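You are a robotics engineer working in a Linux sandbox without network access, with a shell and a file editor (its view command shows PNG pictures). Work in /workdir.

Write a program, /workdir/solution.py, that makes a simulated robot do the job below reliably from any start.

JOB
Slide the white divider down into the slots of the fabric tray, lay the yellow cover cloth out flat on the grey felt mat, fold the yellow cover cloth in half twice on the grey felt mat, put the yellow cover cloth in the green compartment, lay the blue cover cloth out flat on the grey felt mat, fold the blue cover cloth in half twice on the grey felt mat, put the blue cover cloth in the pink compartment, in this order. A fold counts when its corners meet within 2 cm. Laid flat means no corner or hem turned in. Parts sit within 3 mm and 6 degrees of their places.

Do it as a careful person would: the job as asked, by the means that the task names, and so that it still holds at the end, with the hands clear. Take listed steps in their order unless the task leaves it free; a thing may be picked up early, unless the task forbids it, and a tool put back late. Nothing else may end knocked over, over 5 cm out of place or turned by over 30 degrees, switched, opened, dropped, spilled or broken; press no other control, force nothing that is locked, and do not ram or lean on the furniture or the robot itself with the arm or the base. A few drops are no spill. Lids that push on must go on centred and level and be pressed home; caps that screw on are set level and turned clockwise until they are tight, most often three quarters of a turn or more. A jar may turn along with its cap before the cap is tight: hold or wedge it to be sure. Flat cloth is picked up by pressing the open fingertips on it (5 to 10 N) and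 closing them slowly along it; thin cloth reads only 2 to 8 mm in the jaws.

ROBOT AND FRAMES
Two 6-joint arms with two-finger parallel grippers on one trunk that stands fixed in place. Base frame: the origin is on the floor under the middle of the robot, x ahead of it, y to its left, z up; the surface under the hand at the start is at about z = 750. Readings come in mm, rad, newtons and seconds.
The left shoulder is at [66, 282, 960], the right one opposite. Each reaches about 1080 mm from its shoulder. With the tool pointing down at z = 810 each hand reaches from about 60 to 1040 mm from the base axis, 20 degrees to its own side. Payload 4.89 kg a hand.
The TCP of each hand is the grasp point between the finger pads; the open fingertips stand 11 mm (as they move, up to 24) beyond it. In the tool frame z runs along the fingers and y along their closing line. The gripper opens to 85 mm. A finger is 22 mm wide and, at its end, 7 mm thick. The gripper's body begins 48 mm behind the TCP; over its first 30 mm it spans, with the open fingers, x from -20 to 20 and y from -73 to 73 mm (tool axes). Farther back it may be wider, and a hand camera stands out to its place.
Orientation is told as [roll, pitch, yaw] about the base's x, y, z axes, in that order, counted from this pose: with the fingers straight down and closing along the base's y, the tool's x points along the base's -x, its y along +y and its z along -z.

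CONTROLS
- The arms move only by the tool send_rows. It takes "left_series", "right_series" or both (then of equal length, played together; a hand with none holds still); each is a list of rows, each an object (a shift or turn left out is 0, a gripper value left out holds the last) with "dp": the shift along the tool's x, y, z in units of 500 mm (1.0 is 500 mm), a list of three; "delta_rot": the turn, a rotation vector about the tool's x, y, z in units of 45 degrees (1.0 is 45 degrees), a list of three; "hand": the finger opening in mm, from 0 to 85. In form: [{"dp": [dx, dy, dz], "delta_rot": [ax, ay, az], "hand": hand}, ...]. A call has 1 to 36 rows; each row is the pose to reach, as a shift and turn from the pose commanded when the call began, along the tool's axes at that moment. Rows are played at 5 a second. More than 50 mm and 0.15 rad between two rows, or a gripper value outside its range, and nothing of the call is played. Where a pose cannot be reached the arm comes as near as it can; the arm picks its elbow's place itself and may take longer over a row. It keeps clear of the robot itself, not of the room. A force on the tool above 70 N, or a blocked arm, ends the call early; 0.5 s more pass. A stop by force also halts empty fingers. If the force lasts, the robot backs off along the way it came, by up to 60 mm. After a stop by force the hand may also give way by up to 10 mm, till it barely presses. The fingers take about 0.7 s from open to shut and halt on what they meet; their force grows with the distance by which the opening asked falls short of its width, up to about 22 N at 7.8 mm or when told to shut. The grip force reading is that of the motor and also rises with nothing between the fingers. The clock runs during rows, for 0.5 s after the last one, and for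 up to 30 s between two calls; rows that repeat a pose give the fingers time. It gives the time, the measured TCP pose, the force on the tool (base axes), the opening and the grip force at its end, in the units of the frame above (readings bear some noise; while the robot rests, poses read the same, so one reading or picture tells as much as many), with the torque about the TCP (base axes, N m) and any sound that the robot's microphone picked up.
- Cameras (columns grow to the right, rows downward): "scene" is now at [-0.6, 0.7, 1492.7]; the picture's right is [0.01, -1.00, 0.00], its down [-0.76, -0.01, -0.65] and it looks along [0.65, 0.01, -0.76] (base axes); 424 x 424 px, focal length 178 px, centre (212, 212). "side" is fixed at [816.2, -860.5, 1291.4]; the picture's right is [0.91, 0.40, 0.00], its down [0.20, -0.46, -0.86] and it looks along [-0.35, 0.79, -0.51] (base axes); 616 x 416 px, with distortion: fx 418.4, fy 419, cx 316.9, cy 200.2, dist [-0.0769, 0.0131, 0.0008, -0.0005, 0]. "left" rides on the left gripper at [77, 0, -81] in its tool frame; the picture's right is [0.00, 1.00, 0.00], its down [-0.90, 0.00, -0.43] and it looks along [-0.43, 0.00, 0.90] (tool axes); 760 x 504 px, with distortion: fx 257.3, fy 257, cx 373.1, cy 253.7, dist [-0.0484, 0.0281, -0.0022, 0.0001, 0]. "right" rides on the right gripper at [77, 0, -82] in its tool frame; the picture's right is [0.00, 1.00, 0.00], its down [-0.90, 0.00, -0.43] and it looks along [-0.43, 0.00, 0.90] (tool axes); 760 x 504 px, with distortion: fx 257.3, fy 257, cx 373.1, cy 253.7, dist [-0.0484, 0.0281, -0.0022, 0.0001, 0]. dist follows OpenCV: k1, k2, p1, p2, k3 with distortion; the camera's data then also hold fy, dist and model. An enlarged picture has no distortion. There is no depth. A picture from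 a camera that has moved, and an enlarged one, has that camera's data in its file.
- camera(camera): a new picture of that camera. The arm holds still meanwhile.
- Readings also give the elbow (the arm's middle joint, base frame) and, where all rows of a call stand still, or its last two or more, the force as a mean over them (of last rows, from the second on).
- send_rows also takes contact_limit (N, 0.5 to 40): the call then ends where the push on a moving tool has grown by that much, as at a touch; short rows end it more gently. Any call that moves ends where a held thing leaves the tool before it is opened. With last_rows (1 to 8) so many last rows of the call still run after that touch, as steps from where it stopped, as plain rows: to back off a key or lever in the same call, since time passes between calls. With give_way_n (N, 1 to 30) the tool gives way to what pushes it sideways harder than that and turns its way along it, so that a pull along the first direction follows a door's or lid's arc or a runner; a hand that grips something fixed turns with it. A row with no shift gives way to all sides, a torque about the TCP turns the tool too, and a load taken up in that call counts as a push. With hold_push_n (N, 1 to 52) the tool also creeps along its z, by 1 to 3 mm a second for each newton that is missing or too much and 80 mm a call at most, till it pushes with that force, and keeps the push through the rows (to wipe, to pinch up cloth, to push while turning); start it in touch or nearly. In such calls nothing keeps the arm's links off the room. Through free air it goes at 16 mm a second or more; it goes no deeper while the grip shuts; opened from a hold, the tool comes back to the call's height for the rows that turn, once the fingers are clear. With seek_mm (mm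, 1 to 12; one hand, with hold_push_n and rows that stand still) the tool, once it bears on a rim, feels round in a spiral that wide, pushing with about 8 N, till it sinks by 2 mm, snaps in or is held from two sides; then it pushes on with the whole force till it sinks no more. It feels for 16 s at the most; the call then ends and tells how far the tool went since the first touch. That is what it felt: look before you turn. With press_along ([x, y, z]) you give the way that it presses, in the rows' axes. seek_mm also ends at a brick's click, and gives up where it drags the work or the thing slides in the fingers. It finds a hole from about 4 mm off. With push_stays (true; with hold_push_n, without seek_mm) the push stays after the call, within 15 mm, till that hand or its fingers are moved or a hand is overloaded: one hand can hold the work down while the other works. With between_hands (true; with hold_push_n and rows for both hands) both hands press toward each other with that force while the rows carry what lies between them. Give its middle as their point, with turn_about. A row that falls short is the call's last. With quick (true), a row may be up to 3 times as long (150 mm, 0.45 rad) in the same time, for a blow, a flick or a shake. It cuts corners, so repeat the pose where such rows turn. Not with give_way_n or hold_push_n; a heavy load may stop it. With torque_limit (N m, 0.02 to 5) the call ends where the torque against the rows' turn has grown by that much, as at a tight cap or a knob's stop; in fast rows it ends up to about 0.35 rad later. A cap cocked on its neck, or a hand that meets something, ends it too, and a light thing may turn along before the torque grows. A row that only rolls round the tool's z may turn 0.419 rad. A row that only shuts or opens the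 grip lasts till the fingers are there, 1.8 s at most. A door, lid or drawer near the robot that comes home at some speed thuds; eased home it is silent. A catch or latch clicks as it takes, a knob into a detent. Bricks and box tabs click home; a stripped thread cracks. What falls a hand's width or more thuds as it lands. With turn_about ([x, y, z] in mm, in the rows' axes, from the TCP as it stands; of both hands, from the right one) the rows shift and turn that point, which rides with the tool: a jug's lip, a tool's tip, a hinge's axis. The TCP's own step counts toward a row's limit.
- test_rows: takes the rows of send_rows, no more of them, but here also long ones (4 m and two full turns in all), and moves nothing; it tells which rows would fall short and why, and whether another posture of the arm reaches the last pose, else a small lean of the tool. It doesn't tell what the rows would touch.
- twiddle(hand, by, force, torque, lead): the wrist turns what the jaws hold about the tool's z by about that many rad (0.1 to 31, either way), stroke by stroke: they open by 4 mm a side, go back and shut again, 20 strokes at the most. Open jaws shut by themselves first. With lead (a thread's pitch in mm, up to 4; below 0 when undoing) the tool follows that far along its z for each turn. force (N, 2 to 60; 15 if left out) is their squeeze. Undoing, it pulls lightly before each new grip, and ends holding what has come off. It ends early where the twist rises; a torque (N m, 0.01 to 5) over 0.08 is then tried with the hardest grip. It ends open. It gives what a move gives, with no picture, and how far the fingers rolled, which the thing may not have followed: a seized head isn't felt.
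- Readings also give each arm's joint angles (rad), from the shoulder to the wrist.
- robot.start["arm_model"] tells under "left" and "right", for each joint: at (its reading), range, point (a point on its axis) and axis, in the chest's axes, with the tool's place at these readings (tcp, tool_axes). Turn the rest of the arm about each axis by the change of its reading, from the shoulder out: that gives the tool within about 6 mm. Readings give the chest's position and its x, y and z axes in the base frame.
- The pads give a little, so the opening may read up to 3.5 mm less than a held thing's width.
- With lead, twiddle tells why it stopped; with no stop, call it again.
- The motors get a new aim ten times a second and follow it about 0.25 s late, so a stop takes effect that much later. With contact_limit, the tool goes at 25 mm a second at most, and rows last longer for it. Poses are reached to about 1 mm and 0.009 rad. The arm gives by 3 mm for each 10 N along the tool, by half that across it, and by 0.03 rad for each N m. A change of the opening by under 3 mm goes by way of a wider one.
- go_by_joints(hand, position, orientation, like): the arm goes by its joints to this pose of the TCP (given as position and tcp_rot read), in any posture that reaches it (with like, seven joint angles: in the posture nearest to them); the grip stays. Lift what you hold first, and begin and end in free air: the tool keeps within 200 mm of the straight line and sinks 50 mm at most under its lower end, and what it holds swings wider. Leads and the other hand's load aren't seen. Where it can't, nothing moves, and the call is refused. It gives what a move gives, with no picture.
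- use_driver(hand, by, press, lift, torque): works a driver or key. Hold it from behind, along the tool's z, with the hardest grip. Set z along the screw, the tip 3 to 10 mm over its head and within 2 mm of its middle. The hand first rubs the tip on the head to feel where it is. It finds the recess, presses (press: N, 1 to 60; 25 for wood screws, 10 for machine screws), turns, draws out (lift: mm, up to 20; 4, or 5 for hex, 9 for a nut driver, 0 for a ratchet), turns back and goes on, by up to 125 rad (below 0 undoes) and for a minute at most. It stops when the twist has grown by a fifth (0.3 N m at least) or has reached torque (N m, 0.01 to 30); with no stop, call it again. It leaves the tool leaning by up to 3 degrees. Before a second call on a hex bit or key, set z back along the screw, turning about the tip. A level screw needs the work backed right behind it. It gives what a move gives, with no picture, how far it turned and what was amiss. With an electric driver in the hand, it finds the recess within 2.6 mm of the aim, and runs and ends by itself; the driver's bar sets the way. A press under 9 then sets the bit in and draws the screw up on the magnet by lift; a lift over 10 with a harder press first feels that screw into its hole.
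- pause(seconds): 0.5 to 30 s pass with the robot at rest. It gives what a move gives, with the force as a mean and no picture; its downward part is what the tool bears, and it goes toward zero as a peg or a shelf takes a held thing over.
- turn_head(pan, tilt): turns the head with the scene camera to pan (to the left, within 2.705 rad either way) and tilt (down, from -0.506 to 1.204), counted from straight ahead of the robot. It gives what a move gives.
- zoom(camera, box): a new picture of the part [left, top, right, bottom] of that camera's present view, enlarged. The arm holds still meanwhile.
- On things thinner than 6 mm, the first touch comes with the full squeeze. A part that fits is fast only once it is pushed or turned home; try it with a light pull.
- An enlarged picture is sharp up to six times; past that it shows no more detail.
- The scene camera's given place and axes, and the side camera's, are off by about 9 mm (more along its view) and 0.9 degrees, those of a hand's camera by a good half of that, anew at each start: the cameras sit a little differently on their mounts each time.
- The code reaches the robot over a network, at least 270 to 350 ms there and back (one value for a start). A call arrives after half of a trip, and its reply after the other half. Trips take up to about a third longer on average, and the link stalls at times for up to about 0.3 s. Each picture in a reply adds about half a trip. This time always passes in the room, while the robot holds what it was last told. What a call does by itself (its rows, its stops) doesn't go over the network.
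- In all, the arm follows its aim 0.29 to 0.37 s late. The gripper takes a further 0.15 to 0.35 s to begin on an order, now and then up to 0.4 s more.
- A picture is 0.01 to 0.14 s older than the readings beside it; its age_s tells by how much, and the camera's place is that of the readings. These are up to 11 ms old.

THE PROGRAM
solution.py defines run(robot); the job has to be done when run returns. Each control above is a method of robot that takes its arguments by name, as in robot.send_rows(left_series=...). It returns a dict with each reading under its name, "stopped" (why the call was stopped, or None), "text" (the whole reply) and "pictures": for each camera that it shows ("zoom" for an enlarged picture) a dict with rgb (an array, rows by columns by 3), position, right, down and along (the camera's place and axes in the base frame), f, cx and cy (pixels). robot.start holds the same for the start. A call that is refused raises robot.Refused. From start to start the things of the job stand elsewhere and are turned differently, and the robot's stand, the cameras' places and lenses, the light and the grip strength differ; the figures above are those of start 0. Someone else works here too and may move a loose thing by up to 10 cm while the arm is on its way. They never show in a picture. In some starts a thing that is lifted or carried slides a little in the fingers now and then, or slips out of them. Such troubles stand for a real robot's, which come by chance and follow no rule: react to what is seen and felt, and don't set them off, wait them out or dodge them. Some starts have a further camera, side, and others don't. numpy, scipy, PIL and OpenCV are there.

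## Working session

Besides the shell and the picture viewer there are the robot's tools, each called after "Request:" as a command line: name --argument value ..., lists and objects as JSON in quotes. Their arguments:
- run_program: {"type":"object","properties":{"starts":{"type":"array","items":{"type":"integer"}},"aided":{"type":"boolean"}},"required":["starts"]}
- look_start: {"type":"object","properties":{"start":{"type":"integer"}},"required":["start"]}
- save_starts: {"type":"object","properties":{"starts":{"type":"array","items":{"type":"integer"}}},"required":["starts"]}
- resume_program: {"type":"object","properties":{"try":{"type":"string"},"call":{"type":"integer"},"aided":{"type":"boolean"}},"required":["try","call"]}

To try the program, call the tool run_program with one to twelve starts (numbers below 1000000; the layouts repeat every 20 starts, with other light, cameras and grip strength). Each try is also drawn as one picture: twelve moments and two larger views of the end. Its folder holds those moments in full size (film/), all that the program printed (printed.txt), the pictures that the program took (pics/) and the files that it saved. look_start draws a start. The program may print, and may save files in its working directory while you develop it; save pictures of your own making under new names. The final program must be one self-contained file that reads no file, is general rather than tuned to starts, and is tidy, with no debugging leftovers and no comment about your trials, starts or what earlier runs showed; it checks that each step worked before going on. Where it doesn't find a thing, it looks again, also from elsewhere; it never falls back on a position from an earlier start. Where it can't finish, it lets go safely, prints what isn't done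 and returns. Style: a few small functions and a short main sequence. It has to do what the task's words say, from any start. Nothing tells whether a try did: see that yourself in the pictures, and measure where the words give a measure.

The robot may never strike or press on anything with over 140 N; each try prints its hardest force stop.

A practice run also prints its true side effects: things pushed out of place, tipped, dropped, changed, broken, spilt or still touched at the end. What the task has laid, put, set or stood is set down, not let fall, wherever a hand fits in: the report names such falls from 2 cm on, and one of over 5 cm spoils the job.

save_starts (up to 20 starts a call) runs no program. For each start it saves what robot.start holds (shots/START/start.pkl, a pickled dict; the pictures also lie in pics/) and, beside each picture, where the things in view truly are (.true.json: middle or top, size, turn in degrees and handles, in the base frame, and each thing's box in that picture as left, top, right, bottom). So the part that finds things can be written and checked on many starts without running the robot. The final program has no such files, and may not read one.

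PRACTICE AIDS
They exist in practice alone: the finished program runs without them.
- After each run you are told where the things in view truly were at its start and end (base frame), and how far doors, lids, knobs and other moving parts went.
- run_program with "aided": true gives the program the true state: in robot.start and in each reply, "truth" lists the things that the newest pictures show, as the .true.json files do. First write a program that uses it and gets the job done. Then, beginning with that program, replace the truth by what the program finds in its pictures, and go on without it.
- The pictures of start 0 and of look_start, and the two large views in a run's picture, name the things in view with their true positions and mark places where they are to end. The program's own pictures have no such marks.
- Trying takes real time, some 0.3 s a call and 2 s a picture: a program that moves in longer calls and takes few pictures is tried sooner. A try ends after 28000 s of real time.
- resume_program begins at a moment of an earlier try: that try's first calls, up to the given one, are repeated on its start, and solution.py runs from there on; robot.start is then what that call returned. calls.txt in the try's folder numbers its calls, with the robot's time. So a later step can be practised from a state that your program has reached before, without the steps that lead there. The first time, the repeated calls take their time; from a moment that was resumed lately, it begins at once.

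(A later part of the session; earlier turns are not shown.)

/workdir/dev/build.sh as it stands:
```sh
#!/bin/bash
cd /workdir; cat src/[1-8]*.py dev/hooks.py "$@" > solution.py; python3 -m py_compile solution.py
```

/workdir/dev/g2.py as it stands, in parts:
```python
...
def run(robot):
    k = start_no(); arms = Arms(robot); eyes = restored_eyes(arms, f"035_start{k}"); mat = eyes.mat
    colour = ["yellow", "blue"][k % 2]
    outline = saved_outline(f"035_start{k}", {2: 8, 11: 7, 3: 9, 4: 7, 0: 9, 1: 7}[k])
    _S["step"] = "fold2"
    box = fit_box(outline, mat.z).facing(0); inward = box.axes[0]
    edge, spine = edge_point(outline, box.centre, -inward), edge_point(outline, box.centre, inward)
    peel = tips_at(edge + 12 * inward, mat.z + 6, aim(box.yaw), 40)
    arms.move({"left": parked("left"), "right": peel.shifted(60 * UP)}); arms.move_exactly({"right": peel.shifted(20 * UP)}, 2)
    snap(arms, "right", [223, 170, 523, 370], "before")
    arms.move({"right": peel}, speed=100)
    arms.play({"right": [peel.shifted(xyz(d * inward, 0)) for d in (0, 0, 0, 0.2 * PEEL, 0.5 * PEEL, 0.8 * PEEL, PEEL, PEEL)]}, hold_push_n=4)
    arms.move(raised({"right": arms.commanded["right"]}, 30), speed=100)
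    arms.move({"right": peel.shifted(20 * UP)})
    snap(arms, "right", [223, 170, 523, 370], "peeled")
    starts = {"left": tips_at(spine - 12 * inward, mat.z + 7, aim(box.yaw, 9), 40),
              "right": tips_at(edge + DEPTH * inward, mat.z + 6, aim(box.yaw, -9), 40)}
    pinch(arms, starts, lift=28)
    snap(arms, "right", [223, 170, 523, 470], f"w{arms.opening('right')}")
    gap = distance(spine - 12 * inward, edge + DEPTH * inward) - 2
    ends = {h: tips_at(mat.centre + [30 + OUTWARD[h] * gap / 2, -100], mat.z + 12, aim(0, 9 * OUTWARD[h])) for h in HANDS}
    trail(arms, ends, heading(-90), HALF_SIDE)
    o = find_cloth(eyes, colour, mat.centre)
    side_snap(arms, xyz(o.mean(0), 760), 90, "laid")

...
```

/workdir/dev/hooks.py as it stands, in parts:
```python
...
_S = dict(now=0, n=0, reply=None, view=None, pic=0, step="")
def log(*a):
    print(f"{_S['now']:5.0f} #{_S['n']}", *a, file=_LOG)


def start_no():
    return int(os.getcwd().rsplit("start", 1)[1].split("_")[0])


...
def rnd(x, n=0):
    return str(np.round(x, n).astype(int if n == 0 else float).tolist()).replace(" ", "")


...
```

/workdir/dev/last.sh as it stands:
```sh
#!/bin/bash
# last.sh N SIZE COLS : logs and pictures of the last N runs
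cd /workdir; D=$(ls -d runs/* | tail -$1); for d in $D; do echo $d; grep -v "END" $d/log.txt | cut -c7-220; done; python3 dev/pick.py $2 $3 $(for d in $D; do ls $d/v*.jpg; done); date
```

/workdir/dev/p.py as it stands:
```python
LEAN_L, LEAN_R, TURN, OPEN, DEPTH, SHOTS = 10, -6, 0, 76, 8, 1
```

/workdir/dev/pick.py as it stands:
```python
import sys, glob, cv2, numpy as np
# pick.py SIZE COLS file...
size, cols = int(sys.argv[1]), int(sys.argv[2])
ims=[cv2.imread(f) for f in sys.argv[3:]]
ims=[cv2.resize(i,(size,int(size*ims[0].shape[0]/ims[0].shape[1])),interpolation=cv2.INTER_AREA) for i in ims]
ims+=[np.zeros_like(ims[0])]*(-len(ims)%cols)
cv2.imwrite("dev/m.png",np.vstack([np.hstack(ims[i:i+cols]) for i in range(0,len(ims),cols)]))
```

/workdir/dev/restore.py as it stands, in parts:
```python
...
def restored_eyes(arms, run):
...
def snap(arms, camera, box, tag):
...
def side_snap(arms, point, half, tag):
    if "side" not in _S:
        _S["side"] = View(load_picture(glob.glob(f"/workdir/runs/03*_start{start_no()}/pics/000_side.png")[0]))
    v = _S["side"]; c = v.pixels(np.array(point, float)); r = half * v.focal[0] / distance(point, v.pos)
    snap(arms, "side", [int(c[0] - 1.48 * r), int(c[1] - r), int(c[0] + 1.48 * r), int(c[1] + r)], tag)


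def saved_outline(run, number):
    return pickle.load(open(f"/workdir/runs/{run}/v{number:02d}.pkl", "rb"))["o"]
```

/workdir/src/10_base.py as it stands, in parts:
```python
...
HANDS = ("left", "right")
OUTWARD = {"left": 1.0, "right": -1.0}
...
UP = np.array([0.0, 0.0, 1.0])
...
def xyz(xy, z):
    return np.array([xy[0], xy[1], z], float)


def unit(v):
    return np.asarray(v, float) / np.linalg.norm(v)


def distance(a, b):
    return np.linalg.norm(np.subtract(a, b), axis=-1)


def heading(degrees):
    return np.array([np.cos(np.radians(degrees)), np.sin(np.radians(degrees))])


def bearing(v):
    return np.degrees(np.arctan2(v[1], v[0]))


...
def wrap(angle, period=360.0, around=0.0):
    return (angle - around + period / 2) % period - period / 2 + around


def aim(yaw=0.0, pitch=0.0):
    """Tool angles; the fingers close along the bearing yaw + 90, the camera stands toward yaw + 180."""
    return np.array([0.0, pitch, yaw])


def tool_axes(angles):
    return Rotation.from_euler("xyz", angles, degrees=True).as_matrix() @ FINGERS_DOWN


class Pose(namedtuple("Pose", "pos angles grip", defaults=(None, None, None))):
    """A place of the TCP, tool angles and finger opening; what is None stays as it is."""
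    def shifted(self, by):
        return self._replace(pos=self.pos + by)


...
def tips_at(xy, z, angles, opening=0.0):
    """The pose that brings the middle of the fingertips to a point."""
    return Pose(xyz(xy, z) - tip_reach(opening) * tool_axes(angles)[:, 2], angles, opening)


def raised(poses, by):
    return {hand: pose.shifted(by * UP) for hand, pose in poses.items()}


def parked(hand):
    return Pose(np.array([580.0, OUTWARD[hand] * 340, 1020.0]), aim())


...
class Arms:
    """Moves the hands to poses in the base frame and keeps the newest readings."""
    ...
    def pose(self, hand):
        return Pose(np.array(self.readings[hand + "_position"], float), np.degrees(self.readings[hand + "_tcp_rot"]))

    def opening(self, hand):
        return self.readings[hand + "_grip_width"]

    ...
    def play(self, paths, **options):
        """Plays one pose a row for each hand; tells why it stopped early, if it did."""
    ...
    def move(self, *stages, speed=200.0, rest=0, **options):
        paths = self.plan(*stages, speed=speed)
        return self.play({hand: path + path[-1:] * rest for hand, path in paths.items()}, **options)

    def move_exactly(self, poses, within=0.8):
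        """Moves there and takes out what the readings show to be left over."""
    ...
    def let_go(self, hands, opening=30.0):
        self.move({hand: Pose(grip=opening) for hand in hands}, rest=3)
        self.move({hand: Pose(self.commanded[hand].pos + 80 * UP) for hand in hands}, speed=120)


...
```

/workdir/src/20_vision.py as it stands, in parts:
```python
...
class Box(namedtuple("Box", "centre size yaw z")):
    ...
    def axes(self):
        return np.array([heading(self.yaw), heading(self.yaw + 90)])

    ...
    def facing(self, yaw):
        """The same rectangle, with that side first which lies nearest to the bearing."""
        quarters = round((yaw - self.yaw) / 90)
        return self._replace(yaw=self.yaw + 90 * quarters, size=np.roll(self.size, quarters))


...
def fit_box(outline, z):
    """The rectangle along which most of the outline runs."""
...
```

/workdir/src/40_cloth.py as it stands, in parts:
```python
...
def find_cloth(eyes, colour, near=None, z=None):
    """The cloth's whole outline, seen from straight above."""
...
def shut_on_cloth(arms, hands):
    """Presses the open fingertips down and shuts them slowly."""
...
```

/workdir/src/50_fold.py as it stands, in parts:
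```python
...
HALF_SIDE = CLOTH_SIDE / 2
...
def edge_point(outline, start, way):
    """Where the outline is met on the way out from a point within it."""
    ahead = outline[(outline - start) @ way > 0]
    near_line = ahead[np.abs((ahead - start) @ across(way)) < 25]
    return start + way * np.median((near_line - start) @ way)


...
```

Request:
resume_program --try "035_start2" --call 133 --aided true

```text
start 2: the program ran to its end; ended at 399 s after 21 calls; force stops 0; side effects: none; picture: runs/042_start2/film.png
truly, at the start (base frame, mm): white divider middle [615.0, -475.0, 779.0], turned -13.0 degrees; yellow cover cloth middle [556.0, 307.0, 767.0], its own corners [[517.0, 301.0, 752.0], [540.0, 397.0, 751.0], [505.0, 247.0, 774.0], [600.0, 181.0, 751.0]], 27% lying open; grey felt mat top [625.0, -15.0, 754.0], turned -90.0 degrees; green compartment top [723.0, -315.0, 757.0], turned -90.0 degrees; blue cover cloth middle [750.0, 308.0, 766.0], its own corners [[645.0, 335.0, 751.0], [712.0, 268.0, 751.0], [785.0, 182.0, 751.0], [804.0, 389.0, 751.0]], 35% lying open; pink compartment top [544.0, -315.0, 757.0], turned -90.0 degrees; fabric tray middle [633.0, -315.0, 770.0], turned -90.0 degrees; slotted stand middle [615.0, -475.0, 760.0], turned -103.0 degrees; light switch rocker middle [1036.0, 200.0, 1143.0], turned to 7.0 degrees (shut -7.0, open 7.0)
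truly, at the end (base frame, mm): white divider middle [632.0, -315.0, 780.0], turned -90.0 degrees; yellow cover cloth middle [659.0, -72.0, 760.0], its own corners [[598.0, -8.0, 774.0], [595.0, -14.0, 760.0], [611.0, 6.0, 755.0], [599.0, -7.0, 770.0]], 26% lying open; grey felt mat top [625.0, -15.0, 754.0], turned -90.0 degrees; green compartment top [722.0, -315.0, 757.0], turned -90.0 degrees; blue cover cloth middle [750.0, 308.0, 766.0], its own corners [[645.0, 335.0, 751.0], [712.0, 268.0, 751.0], [785.0, 182.0, 751.0], [804.0, 389.0, 751.0]], 35% lying open; pink compartment top [543.0, -315.0, 757.0], turned -90.0 degrees; fabric tray middle [633.0, -315.0, 770.0], turned -90.0 degrees
truly, parts that move: light switch rocker turns from -7 (shut) to 7 (open) degrees: 7 at the start, 7 to 7 on the way, 7 at the end
```

Request:
resume_program --try "035_start11" --call 127 --aided true

```text
start 11: the program ran to its end; ended at 377 s after 22 calls; force stops 0; side effects: none; picture: runs/043_start11/film.png
truly, at the start (base frame, mm): white divider middle [610.0, -517.0, 779.0], turned 8.0 degrees; yellow cover cloth middle [556.0, 307.0, 767.0], its own corners [[517.0, 301.0, 752.0], [540.0, 397.0, 751.0], [505.0, 247.0, 774.0], [600.0, 181.0, 751.0]], 27% lying open; grey felt mat top [625.0, -15.0, 754.0], turned -90.0 degrees; green compartment top [723.0, -315.0, 757.0], turned -90.0 degrees; blue cover cloth middle [750.0, 308.0, 766.0], its own corners [[645.0, 335.0, 751.0], [712.0, 268.0, 751.0], [785.0, 182.0, 751.0], [804.0, 389.0, 751.0]], 35% lying open; pink compartment top [544.0, -315.0, 757.0], turned -90.0 degrees; fabric tray middle [633.0, -315.0, 770.0], turned -90.0 degrees; slotted stand middle [610.0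, -517.0, 760.0], turned -82.0 degrees; light switch rocker middle [1036.0, 200.0, 1143.0], turned to 7.0 degrees (shut -7.0, open 7.0)
truly, at the end (base frame, mm): white divider middle [633.0, -314.0, 780.0], turned -90.0 degrees; yellow cover cloth middle [556.0, 307.0, 767.0], its own corners [[517.0, 301.0, 752.0], [540.0, 397.0, 751.0], [505.0, 246.0, 773.0], [600.0, 181.0, 751.0]], 27% lying open; grey felt mat top [625.0, -15.0, 754.0], turned -90.0 degrees; green compartment top [723.0, -315.0, 757.0], turned -90.0 degrees; blue cover cloth middle [659.0, -68.0, 758.0], its own corners [[610.0, 9.0, 755.0], [609.0, 12.0, 756.0], [597.0, -1.0, 769.0], [598.0, -10.0, 755.0]], 27% lying open; pink compartment top [544.0, -315.0, 757.0], turned -90.0 degrees; fabric tray middle [633.0, -315.0, 770.0], turned -90.0 degrees
truly, parts that move: light switch rocker turns from -7 (shut) to 7 (open) degrees: 7 at the start, 7 to 7 on the way, 7 at the end
```

```bash
cd /workdir; dev/last.sh 2 360 4
```

```text
runs/042_start2
#6 PINCH fold2 True l[730,-16]y1o76 w4.0 g21 r[606,-17]y1o76 w11.4 g20
#10 !! right hand out of reach, approached as far as the arm can: row 7 (row 7: the arm would meet the other arm; short by 16.0 w=4.0,11.4
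#20 SEEN v7 yellow after fold2 A=0.24 box[138,137] around[147,141] short[9,1,7,7] dent-8 | open 0.26 top 780 SPREAD 27 flat26 [[-3,-2,24],[-6,-8,10],[10,12,5],[-2,-1,20]]
runs/043_start11
#7 PINCH fold2 True l[726,-14]y-0o76 w5.2 g4 r[605,-14]y-0o76 w4.2 g6
#11 !! right hand out of reach, approached as far as the arm can: row 4 (row 4: the arm would meet the other arm; short by 15.0 w=5.2,4.2
#21 SEEN v7 blue after fold2 A=0.27 box[148,140] around[155,143] short[10,2,6,7] dent-8 | open 0.27 top 782 SPREAD 25 flat25 [[6,6,5],[6,10,6],[-6,-4,19],[-6,-12,5]]
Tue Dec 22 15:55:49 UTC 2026
```

View /workdir/dev/m.png

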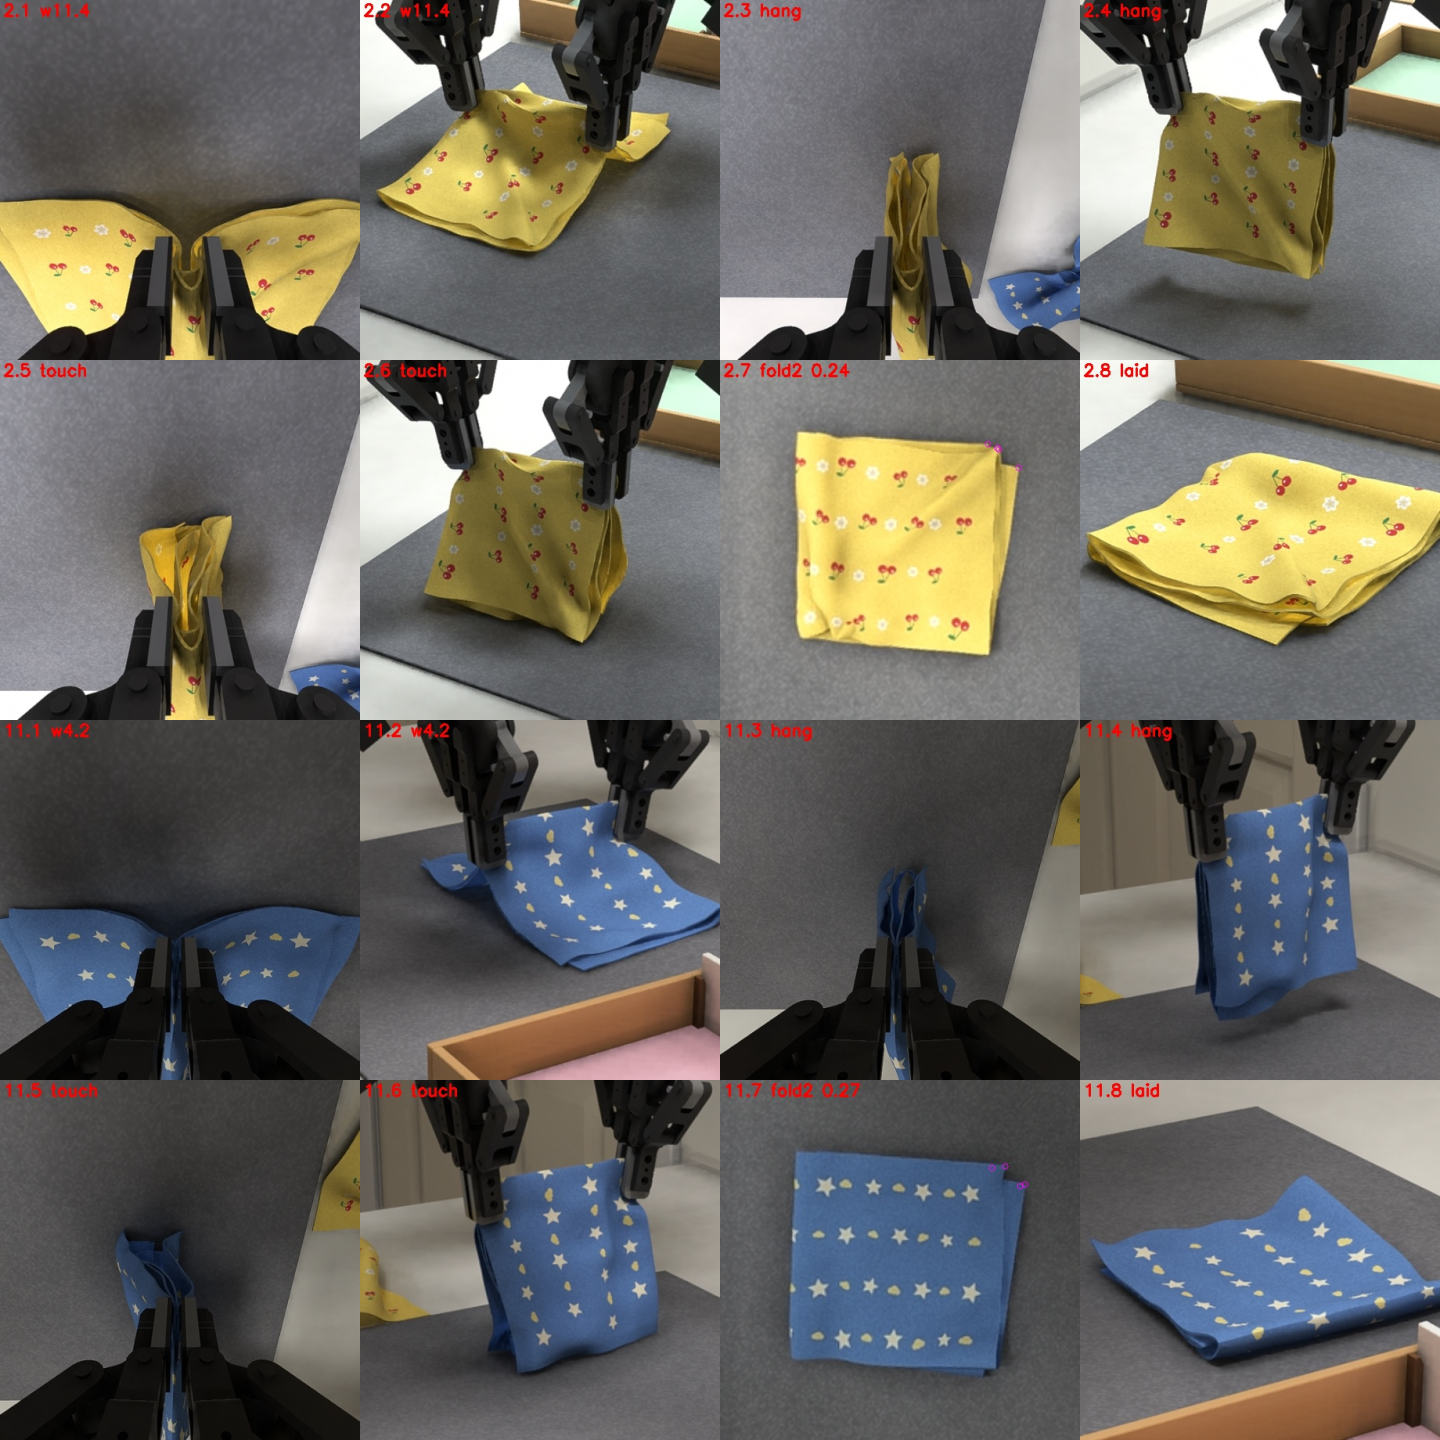

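```bash
cd /workdir; cat > dev/g3.py <<'EOF'

def level_press(arms, hands, fix):
    for _ in range(fix + 1):
        arms.play({h: [arms.commanded[h]] * 4 for h in hands}, hold_push_n=7.5)
        t = {h: tool_axes(arms.commanded[h].angles).T @ (np.array(arms.readings[h + "_torque"])) for h in hands}
        log("PRESS", *[f"{h[0]} ang{rnd(arms.pose(h).angles, 2)} z{arms.pose(h).pos[2]:.1f} F{rnd(arms.readings[h + '_contact_force'], 1)} T{rnd(t[h], 2)}" for h in hands])

def gather(arms, eyes, colour, outline, depth, opening):
    mat, hand = eyes.mat, "right"
    box = fit_box(outline, mat.z)
    tip = max(box.corners, key=lambda corner: (corner - box.centre) @ heading(135))
    inward = unit(box.centre - tip)
    start = {hand: tips_at(tip + depth * inward, mat.z + 9, aim(wrap(bearing(inward), 180)), opening)}
    arms.move({**raised(start, 80), "left": parked("left")}); arms.move_exactly(raised(start, 25), 2.0); arms.move(start, speed=100)
    shut_on_cloth(arms, start)
    log("GATHER w", arms.opening(hand))
    arms.move({hand: Pose(arms.commanded[hand].pos + 5 * UP)})
    arms.let_go([hand])
    return find_cloth(eyes, colour, box.centre)

@guarded
def run(robot):
    k = start_no(); arms = Arms(robot); eyes = restored_eyes(arms, f"035_start{k}"); mat = eyes.mat
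    colour = ["yellow", "blue"][k % 2]
    outline = saved_outline(f"035_start{k}", {2: 8, 11: 7, 3: 9, 4: 7, 0: 9, 1: 7}[k])
    _S["step"] = "fold2"
    box = fit_box(outline, mat.z).facing(0); inward = box.axes[0]
    edge, spine = edge_point(outline, box.centre, -inward), edge_point(outline, box.centre, inward)
    starts = {"left": tips_at(spine - 12 * inward, mat.z + 7, aim(box.yaw, LEAN_L), OPEN),
              "right": tips_at(edge + DEPTH * inward, mat.z + 6, aim(box.yaw, LEAN_R), OPEN)}
    arms.move(raised(starts, 80)); arms.move_exactly(raised(starts, 25), 0.5); arms.move(starts, speed=100)
    level_press(arms, HANDS, 0)
    shut_on_cloth(arms, starts)
    arms.move({hand: pose.shifted(50 * UP)._replace(grip=0) for hand, pose in starts.items()}, speed=100, rest=2)
    log("HELD", arms.opening("left"), arms.opening("right"))
    snap(arms, "right", [173, 90, 573, 400], f"w{arms.opening('right')}")
    gap = distance(spine - 12 * inward, edge + DEPTH * inward) - 2
    ends = {h: tips_at(mat.centre + [20 + OUTWARD[h] * gap / 2, -145], mat.z + 12, starts[h].angles - aim(box.yaw)) for h in HANDS}
    way, hang, extra = heading(-90), HALF_SIDE - 10, 45
    def back(run, rise):
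        return {hand: pose.shifted(xyz(-run * way, rise)) for hand, pose in ends.items()}
    arms.move({hand: Pose(xyz(arms.commanded[hand].pos, pose.pos[2] + hang)) for hand, pose in ends.items()}, speed=100)
    arms.move(back(extra + 1.3 * hang, hang), speed=120, rest=3)
    arms.move(back(extra, 6), ends, speed=90, rest=1)
    arms.let_go(ends)
    o = find_cloth(eyes, colour, mat.centre)
    o = gather(arms, eyes, colour, o, *GATHER)
    side_snap(arms, xyz(o.mean(0), 760), 90, "gathered")

EOF
echo "LEAN_L, LEAN_R, OPEN, DEPTH, GATHER = 10, -4, 56, 9, (20, 64)" > dev/p.py; dev/build.sh dev/restore.py dev/g3.py dev/p.py
```

```text
(no output)
```

Request:
resume_program --try "035_start2" --call 133 --aided true

```text
start 2: the program ran to its end; ended at 418 s after 27 calls; force stops 0; side effects: none; picture: runs/044_start2/film.png
truly, at the start (base frame, mm): white divider middle [615.0, -475.0, 779.0], turned -13.0 degrees; yellow cover cloth middle [556.0, 307.0, 767.0], its own corners [[517.0, 301.0, 752.0], [540.0, 397.0, 751.0], [505.0, 247.0, 774.0], [600.0, 181.0, 751.0]], 27% lying open; grey felt mat top [625.0, -15.0, 754.0], turned -90.0 degrees; green compartment top [723.0, -315.0, 757.0], turned -90.0 degrees; blue cover cloth middle [750.0, 308.0, 766.0], its own corners [[645.0, 335.0, 751.0], [712.0, 268.0, 751.0], [785.0, 182.0, 751.0], [804.0, 389.0, 751.0]], 35% lying open; pink compartment top [544.0, -315.0, 757.0], turned -90.0 degrees; fabric tray middle [633.0, -315.0, 770.0], turned -90.0 degrees; slotted stand middle [615.0, -475.0, 760.0], turned -103.0 degrees; light switch rocker middle [1036.0, 200.0, 1143.0], turned to 7.0 degrees (shut -7.0, open 7.0)
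truly, at the end (base frame, mm): white divider middle [632.0, -315.0, 780.0], turned -90.0 degrees; yellow cover cloth middle [647.0, -52.0, 767.0], its own corners [[589.0, 24.0, 758.0], [584.0, -34.0, 762.0], [606.0, -38.0, 755.0], [594.0, 7.0, 762.0]], 24% lying open; grey felt mat top [625.0, -15.0, 754.0], turned -90.0 degrees; green compartment top [722.0, -315.0, 757.0], turned -90.0 degrees; blue cover cloth middle [750.0, 308.0, 766.0], its own corners [[645.0, 335.0, 751.0], [712.0, 268.0, 751.0], [785.0, 182.0, 751.0], [804.0, 389.0, 751.0]], 35% lying open; pink compartment top [543.0, -315.0, 757.0], turned -90.0 degrees; fabric tray middle [633.0, -315.0, 770.0], turned -90.0 degrees
truly, parts that move: light switch rocker turns from -7 (shut) to 7 (open) degrees: 7 at the start, 7 to 7 on the way, 7 at the end
```

Request:
resume_program --try "035_start11" --call 127 --aided true

```text
start 11: the program ran to its end; ended at 386 s after 25 calls; force stops 0; side effects: none; picture: runs/045_start11/film.png
truly, at the start (base frame, mm): white divider middle [610.0, -517.0, 779.0], turned 8.0 degrees; yellow cover cloth middle [556.0, 307.0, 767.0], its own corners [[517.0, 301.0, 752.0], [540.0, 397.0, 751.0], [505.0, 247.0, 774.0], [600.0, 181.0, 751.0]], 27% lying open; grey felt mat top [625.0, -15.0, 754.0], turned -90.0 degrees; green compartment top [723.0, -315.0, 757.0], turned -90.0 degrees; blue cover cloth middle [750.0, 308.0, 766.0], its own corners [[645.0, 335.0, 751.0], [712.0, 268.0, 751.0], [785.0, 182.0, 751.0], [804.0, 389.0, 751.0]], 35% lying open; pink compartment top [544.0, -315.0, 757.0], turned -90.0 degrees; fabric tray middle [633.0, -315.0, 770.0], turned -90.0 degrees; slotted stand middle [610.0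, -517.0, 760.0], turned -82.0 degrees; light switch rocker middle [1036.0, 200.0, 1143.0], turned to 7.0 degrees (shut -7.0, open 7.0)
truly, at the end (base frame, mm): white divider middle [633.0, -314.0, 780.0], turned -90.0 degrees; yellow cover cloth middle [556.0, 307.0, 767.0], its own corners [[517.0, 301.0, 752.0], [540.0, 397.0, 751.0], [505.0, 246.0, 773.0], [600.0, 181.0, 751.0]], 27% lying open; grey felt mat top [625.0, -15.0, 754.0], turned -90.0 degrees; green compartment top [723.0, -315.0, 757.0], turned -90.0 degrees; blue cover cloth middle [663.0, -13.0, 757.0], its own corners [[603.0, -154.0, 755.0], [596.0, 120.0, 755.0], [597.0, 118.0, 779.0], [595.0, -145.0, 755.0]], 49% lying open; pink compartment top [544.0, -315.0, 757.0], turned -90.0 degrees; fabric tray middle [633.0, -315.0, 770.0], turned -90.0 degrees
truly, parts that move: light switch rocker turns from -7 (shut) to 7 (open) degrees: 7 at the start, 7 to 7 on the way, 7 at the end
```

Request:
resume_program --try "035_start4" --call 125 --aided true

```text
start 4: the program ran to its end; ended at 385 s after 24 calls; force stops 0; side effects: none; picture: runs/046_start4/film.png
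truly, at the start (base frame, mm): white divider middle [536.0, -478.0, 779.0], turned -3.0 degrees; yellow cover cloth middle [556.0, 307.0, 767.0], its own corners [[517.0, 301.0, 752.0], [540.0, 397.0, 751.0], [505.0, 247.0, 774.0], [600.0, 181.0, 751.0]], 27% lying open; grey felt mat top [625.0, -15.0, 754.0], turned -90.0 degrees; green compartment top [723.0, -315.0, 757.0], turned -90.0 degrees; blue cover cloth middle [750.0, 308.0, 766.0], its own corners [[645.0, 335.0, 751.0], [712.0, 268.0, 751.0], [785.0, 182.0, 751.0], [804.0, 389.0, 751.0]], 35% lying open; pink compartment top [544.0, -315.0, 757.0], turned -90.0 degrees; fabric tray middle [633.0, -315.0, 770.0], turned -90.0 degrees; slotted stand middle [536.0, -478.0, 760.0], turned -93.0 degrees
truly, at the end (base frame, mm): white divider middle [633.0, -315.0, 780.0], turned -90.0 degrees; yellow cover cloth middle [682.0, -94.0, 764.0], its own corners [[710.0, 10.0, 758.0], [607.0, -28.0, 755.0], [624.0, -59.0, 773.0], [729.0, -75.0, 755.0]], 32% lying open; grey felt mat top [625.0, -15.0, 754.0], turned -90.0 degrees; green compartment top [723.0, -315.0, 757.0], turned -90.0 degrees; blue cover cloth middle [750.0, 308.0, 766.0], its own corners [[645.0, 335.0, 751.0], [712.0, 268.0, 751.0], [785.0, 182.0, 751.0], [804.0, 389.0, 751.0]], 35% lying open; pink compartment top [544.0, -315.0, 757.0], turned -90.0 degrees; fabric tray middle [633.0, -315.0, 770.0], turned -90.0 degrees
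truly, parts that move: light switch rocker turns from -7 (shut) to 7 (open) degrees: 7 at the start, 7 to 7 on the way, 7 at the end
```

```bash
cd /workdir; dev/last.sh 3 340 4
```

```text
runs/044_start2
#7 PRESS l ang[-0.11,9.68,0.4] z777.6 F[-0.9,0.1,7.8] T[-0.05,-0.04,0.0] r ang[0.11,-3.9,0.57] z775.2 F[0.4,0.0,4.3] T[-0.01,-0.0,-0.03]
#9 HELD 3.6 4.0
#12 !! right hand out of reach, approached as far as the arm can: row 2 (row 2: the arm would meet the other arm; short by 11.0 w=3.6,4.0
#13 !! left hand out of reach, approached as far as the arm can: row 3 (row 3: the arm would meet the other arm; short by 8.0 m w=3.6,4.0
#17 SEEN v2 yellow after fold2 A=0.24 box[138,133] around[148,145] short[6,0,12,3] dent-9 | open 0.24 top 791 SPREAD 66 flat66 [[-3,38,7],[-9,-22,9],[14,-26,5],[-3,11,15]]
#21 GATHER w 3.2
#26 SEEN v3 yellow after fold2 A=0.23 box[131,136] around[148,145] short[0,13,3,8] dent-10 | open 0.24 top 792 SPREAD 64 flat64 [[-4,34,8],[-9,-24,12],[13,-28,5],[1,17,12]]
runs/045_start11
#1 !! left hand out of reach, approached as far as the arm can: row 14 (row 14: the arm would meet the other arm; short by 12. w=55.9,56.3
#2 !! left hand out of reach, approached as far as the arm can: row 2 (row 2: the arm would meet the other arm; short by 16.0  w=55.9,56.3
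#3 !! left hand out of reach, approached as far as the arm can: row 2 (row 2: the arm would meet the other arm; short by 15.0  w=55.9,56.3
#4 PRESS l ang[-2.12,10.31,-1.78] z821.4 F[0.7,15.1,2.5] T[1.28,0.19,1.29] r ang[1.38,-3.72,-1.43] z804.1 F[-0.5,-15.7,-1.8] T[-1.65,0.04,0.77]
#6 !! stops so far: 1 | stopped in row 1 (left hand): the arm was blocked (hand on the other arm); the commanded pose is now t w=0.0,0.0
#6 HELD 0.0 0.0
#9 !! right hand out of reach, approached as far as the arm can: row 3 (row 3: the arm would meet the other arm; short by 6.0  w=0.0,0.0
#10 !! left hand out of reach, approached as far as the arm can: row 3 (row 3: the arm would meet the other arm; short by 14.0  w=0.0,0.0
#14 SEEN v2 blue after fold2 A=0.50 box[278,140] around[281,142] short[1,0,3,3] dent-3 | open 0.5 top 765 SPREAD 279 flat279 [[1,-140,5],[0,139,5],[1,138,15],[-1,-138,5]]
#19 GATHER w 2.8
#24 SEEN v3 blue after fold2 A=0.49 box[275,137] around[286,141] short[2,12,1,5] dent-11 | open 0.49 top 779 SPREAD 274 flat274 [[5,-139,5],[-2,135,5],[-1,133,29],[-3,-130,5]]
runs/046_start4
#2 !! left hand out of reach, approached as far as the arm can: row 1 (row 1: the arm would meet the other arm; short by 3.0 m w=56.0,56.0
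#4 PRESS l ang[3.9,12.43,4.58] z778.3 F[-0.3,-1.6,9.0] T[0.23,-0.05,0.08] r ang[-4.53,-5.33,3.5] z777.4 F[2.0,-1.0,5.9] T[-0.21,-0.03,0.06]
#6 HELD 3.2 2.4
#9 !! right hand out of reach, approached as far as the arm can: row 3 (row 3: the arm would meet the other arm; short by 12.0 w=3.2,2.4
#14 SEEN v2 yellow after fold2 A=0.31 box[185,152] around[190,183] short[21,34,4,46] dent-34 | open 0.32 top 788 SPREAD 143 flat143 [[50,59,8],[-72,-5,5],[-46,-29,23],[68,-26,5]]
#18 GATHER w 1.0
#23 SEEN v3 yellow after fold2 A=0.31 box[159,175] around[187,182] short[29,2,40,19] dent-33 | open 0.32 top 789 SPREAD 131 flat131 [[42,48,8],[-60,10,5],[-44,-21,23],[62,-37,5]]
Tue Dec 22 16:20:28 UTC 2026
```

View /workdir/dev/m.png

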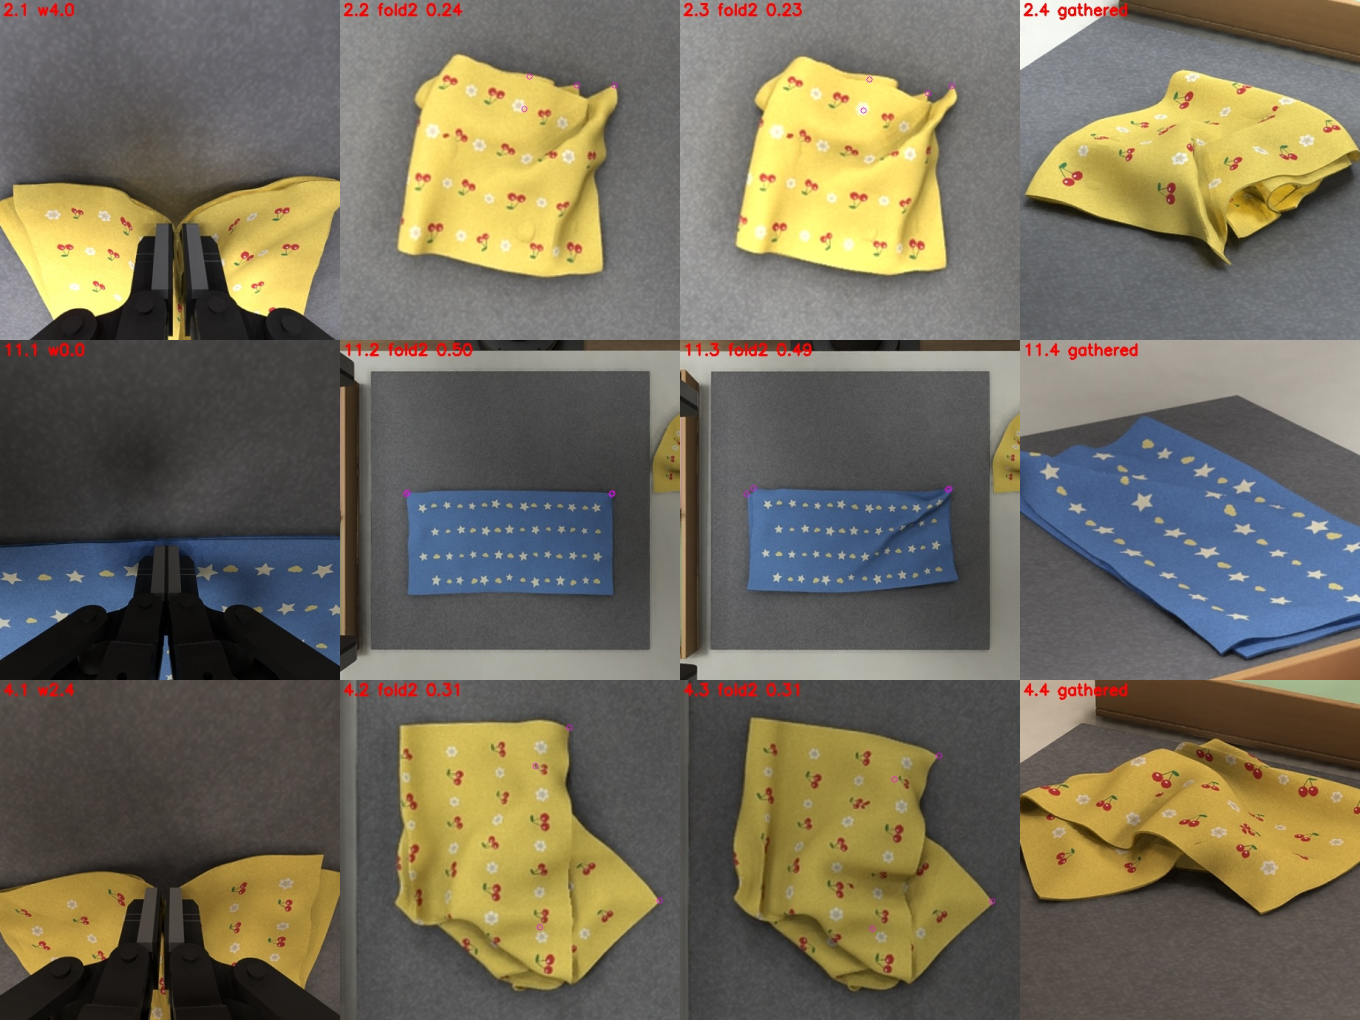

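```bash
cd /workdir; ls runs | tail -4; for k in 0 1 2 3 4 5 6 7 8 9 10 11; do echo "start $k: $(grep -B1 -A3 FLAT runs/035_start$k/log.txt | head -5 | cut -c1-170)"; done; cat dev/pick.py
```

```text
043_start11
044_start2
045_start11
046_start4
start 0:   345 #132 SEEN v8 yellow after iron A=0.97 sh[1,6,4,3] [276,277,270,269] | open 0.97 top 767 err[1,6,9,2] z[2,1,5,1]
  345 #132 FLAT
  364 #138 PINCH fold1 True l[603,126]y92o40 w2.9 g5 r[612,-121]y-88o40 w2.3 g22
  385 #145 SEEN v9 yellow after fold1 A=0.50 box[275,139] around[279,143] short[7,4,1,2] dent-5 | open 0.49 top 768 GAPS [4,5]
  385 #145 RESULT fold1 True
start 1:   311 #119 SEEN v6 blue after spread A=0.97 sh[3,5,3,1] [271,270,276,272] | open 0.97 top 778 err[5,15,4,2] z[6,24,3,4]
  311 #119 FLAT
  330 #125 PINCH fold1 True l[605,122]y93o40 w2.8 g3 r[619,-126]y-87o40 w3.0 g5
  350 #132 SEEN v7 blue after fold1 A=0.50 box[277,139] around[280,142] short[7,2,0,0] dent-9 | open 0.51 top 778 GAPS [6,18]
  350 #132 RESULT fold1 True
start 2:   315 #120 SEEN v7 yellow after iron A=0.99 sh[4,2,2,2] [279,276,274,274] | open 1.0 top 764 err[3,0,1,1] z[1,10,2,1]
  315 #120 FLAT
  334 #126 PINCH fold1 True l[610,130]y92o40 w2.2 g22 r[617,-118]y-88o40 w2.7 g4
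  354 #133 SEEN v8 yellow after fold1 A=0.50 box[278,139] around[284,141] short[1,0,1,5] dent-5 | open 0.51 top 768 GAPS [6,8]
  354 #133 RESULT fold1 True
start 3:   322 #131 SEEN v8 blue after iron A=1.00 sh[3,0,2,9] [273,281,278,275] | open 0.99 top 768 err[1,4,6,22] z[1,4,8,1]
  322 #131 FLAT
  340 #137 PINCH fold1 True l[635,104]y91o40 w2.6 g4 r[639,-147]y-89o40 w2.9 g6
  359 #144 SEEN v9 blue after fold1 A=0.50 box[276,140] around[280,145] short[0,0,5,5] dent-4 | open 0.5 top 765 GAPS [3,10]
  359 #144 RESULT fold1 True
start 4:   288 #113 SEEN v6 yellow after iron A=0.96 sh[5,9,7,3] [271,274,270,271] | open 0.96 top 765 err[4,10,5,8] z[1,1,1,1]
  288 #113 FLAT
  305 #118 PINCH fold1 True l[608,113]y92o40 w2.9 g3 r[618,-132]y-88o40 w3.1 g2
  325 #125 SEEN v7 yellow after fold1 A=0.50 box[274,139] around[279,144] short[1,1,5,3] dent-5 | open 0.49 top 768 GAPS [3,5]
  325 #125 RESULT fold1 True
start 5: 
start 6: 
start 7: 
start 8: 
start 9: 
start 10: 
start 11:   291 #114 SEEN v6 blue after iron A=1.00 sh[1,3,2,2] [278,275,275,280] | open 1.0 top 767 err[6,5,1,4] z[13,7,1,5]
  291 #114 FLAT
  310 #120 PINCH fold1 True l[613,96]y88o40 w3.2 g3 r[604,-153]y-92o40 w2.8 g6
  330 #127 SEEN v7 blue after fold1 A=0.50 box[278,140] around[281,143] short[1,1,3,3] dent-3 | open 0.5 top 765 GAPS [3,10]
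  330 #127 RESULT fold1 True
import sys, glob, cv2, numpy as np
# pick.py SIZE COLS file...
size, cols = int(sys.argv[1]), int(sys.argv[2])
ims=[cv2.imread(f) for f in sys.argv[3:]]
ims=[cv2.resize(i,(size,int(size*ims[0].shape[0]/ims[0].shape[1])),interpolation=cv2.INTER_AREA) for i in ims]
ims+=[np.zeros_like(ims[0])]*(-len(ims)%cols)
cv2.imwrite("dev/m.png",np.vstack([np.hstack(ims[i:i+cols]) for i in range(0,len(ims),cols)]))
```

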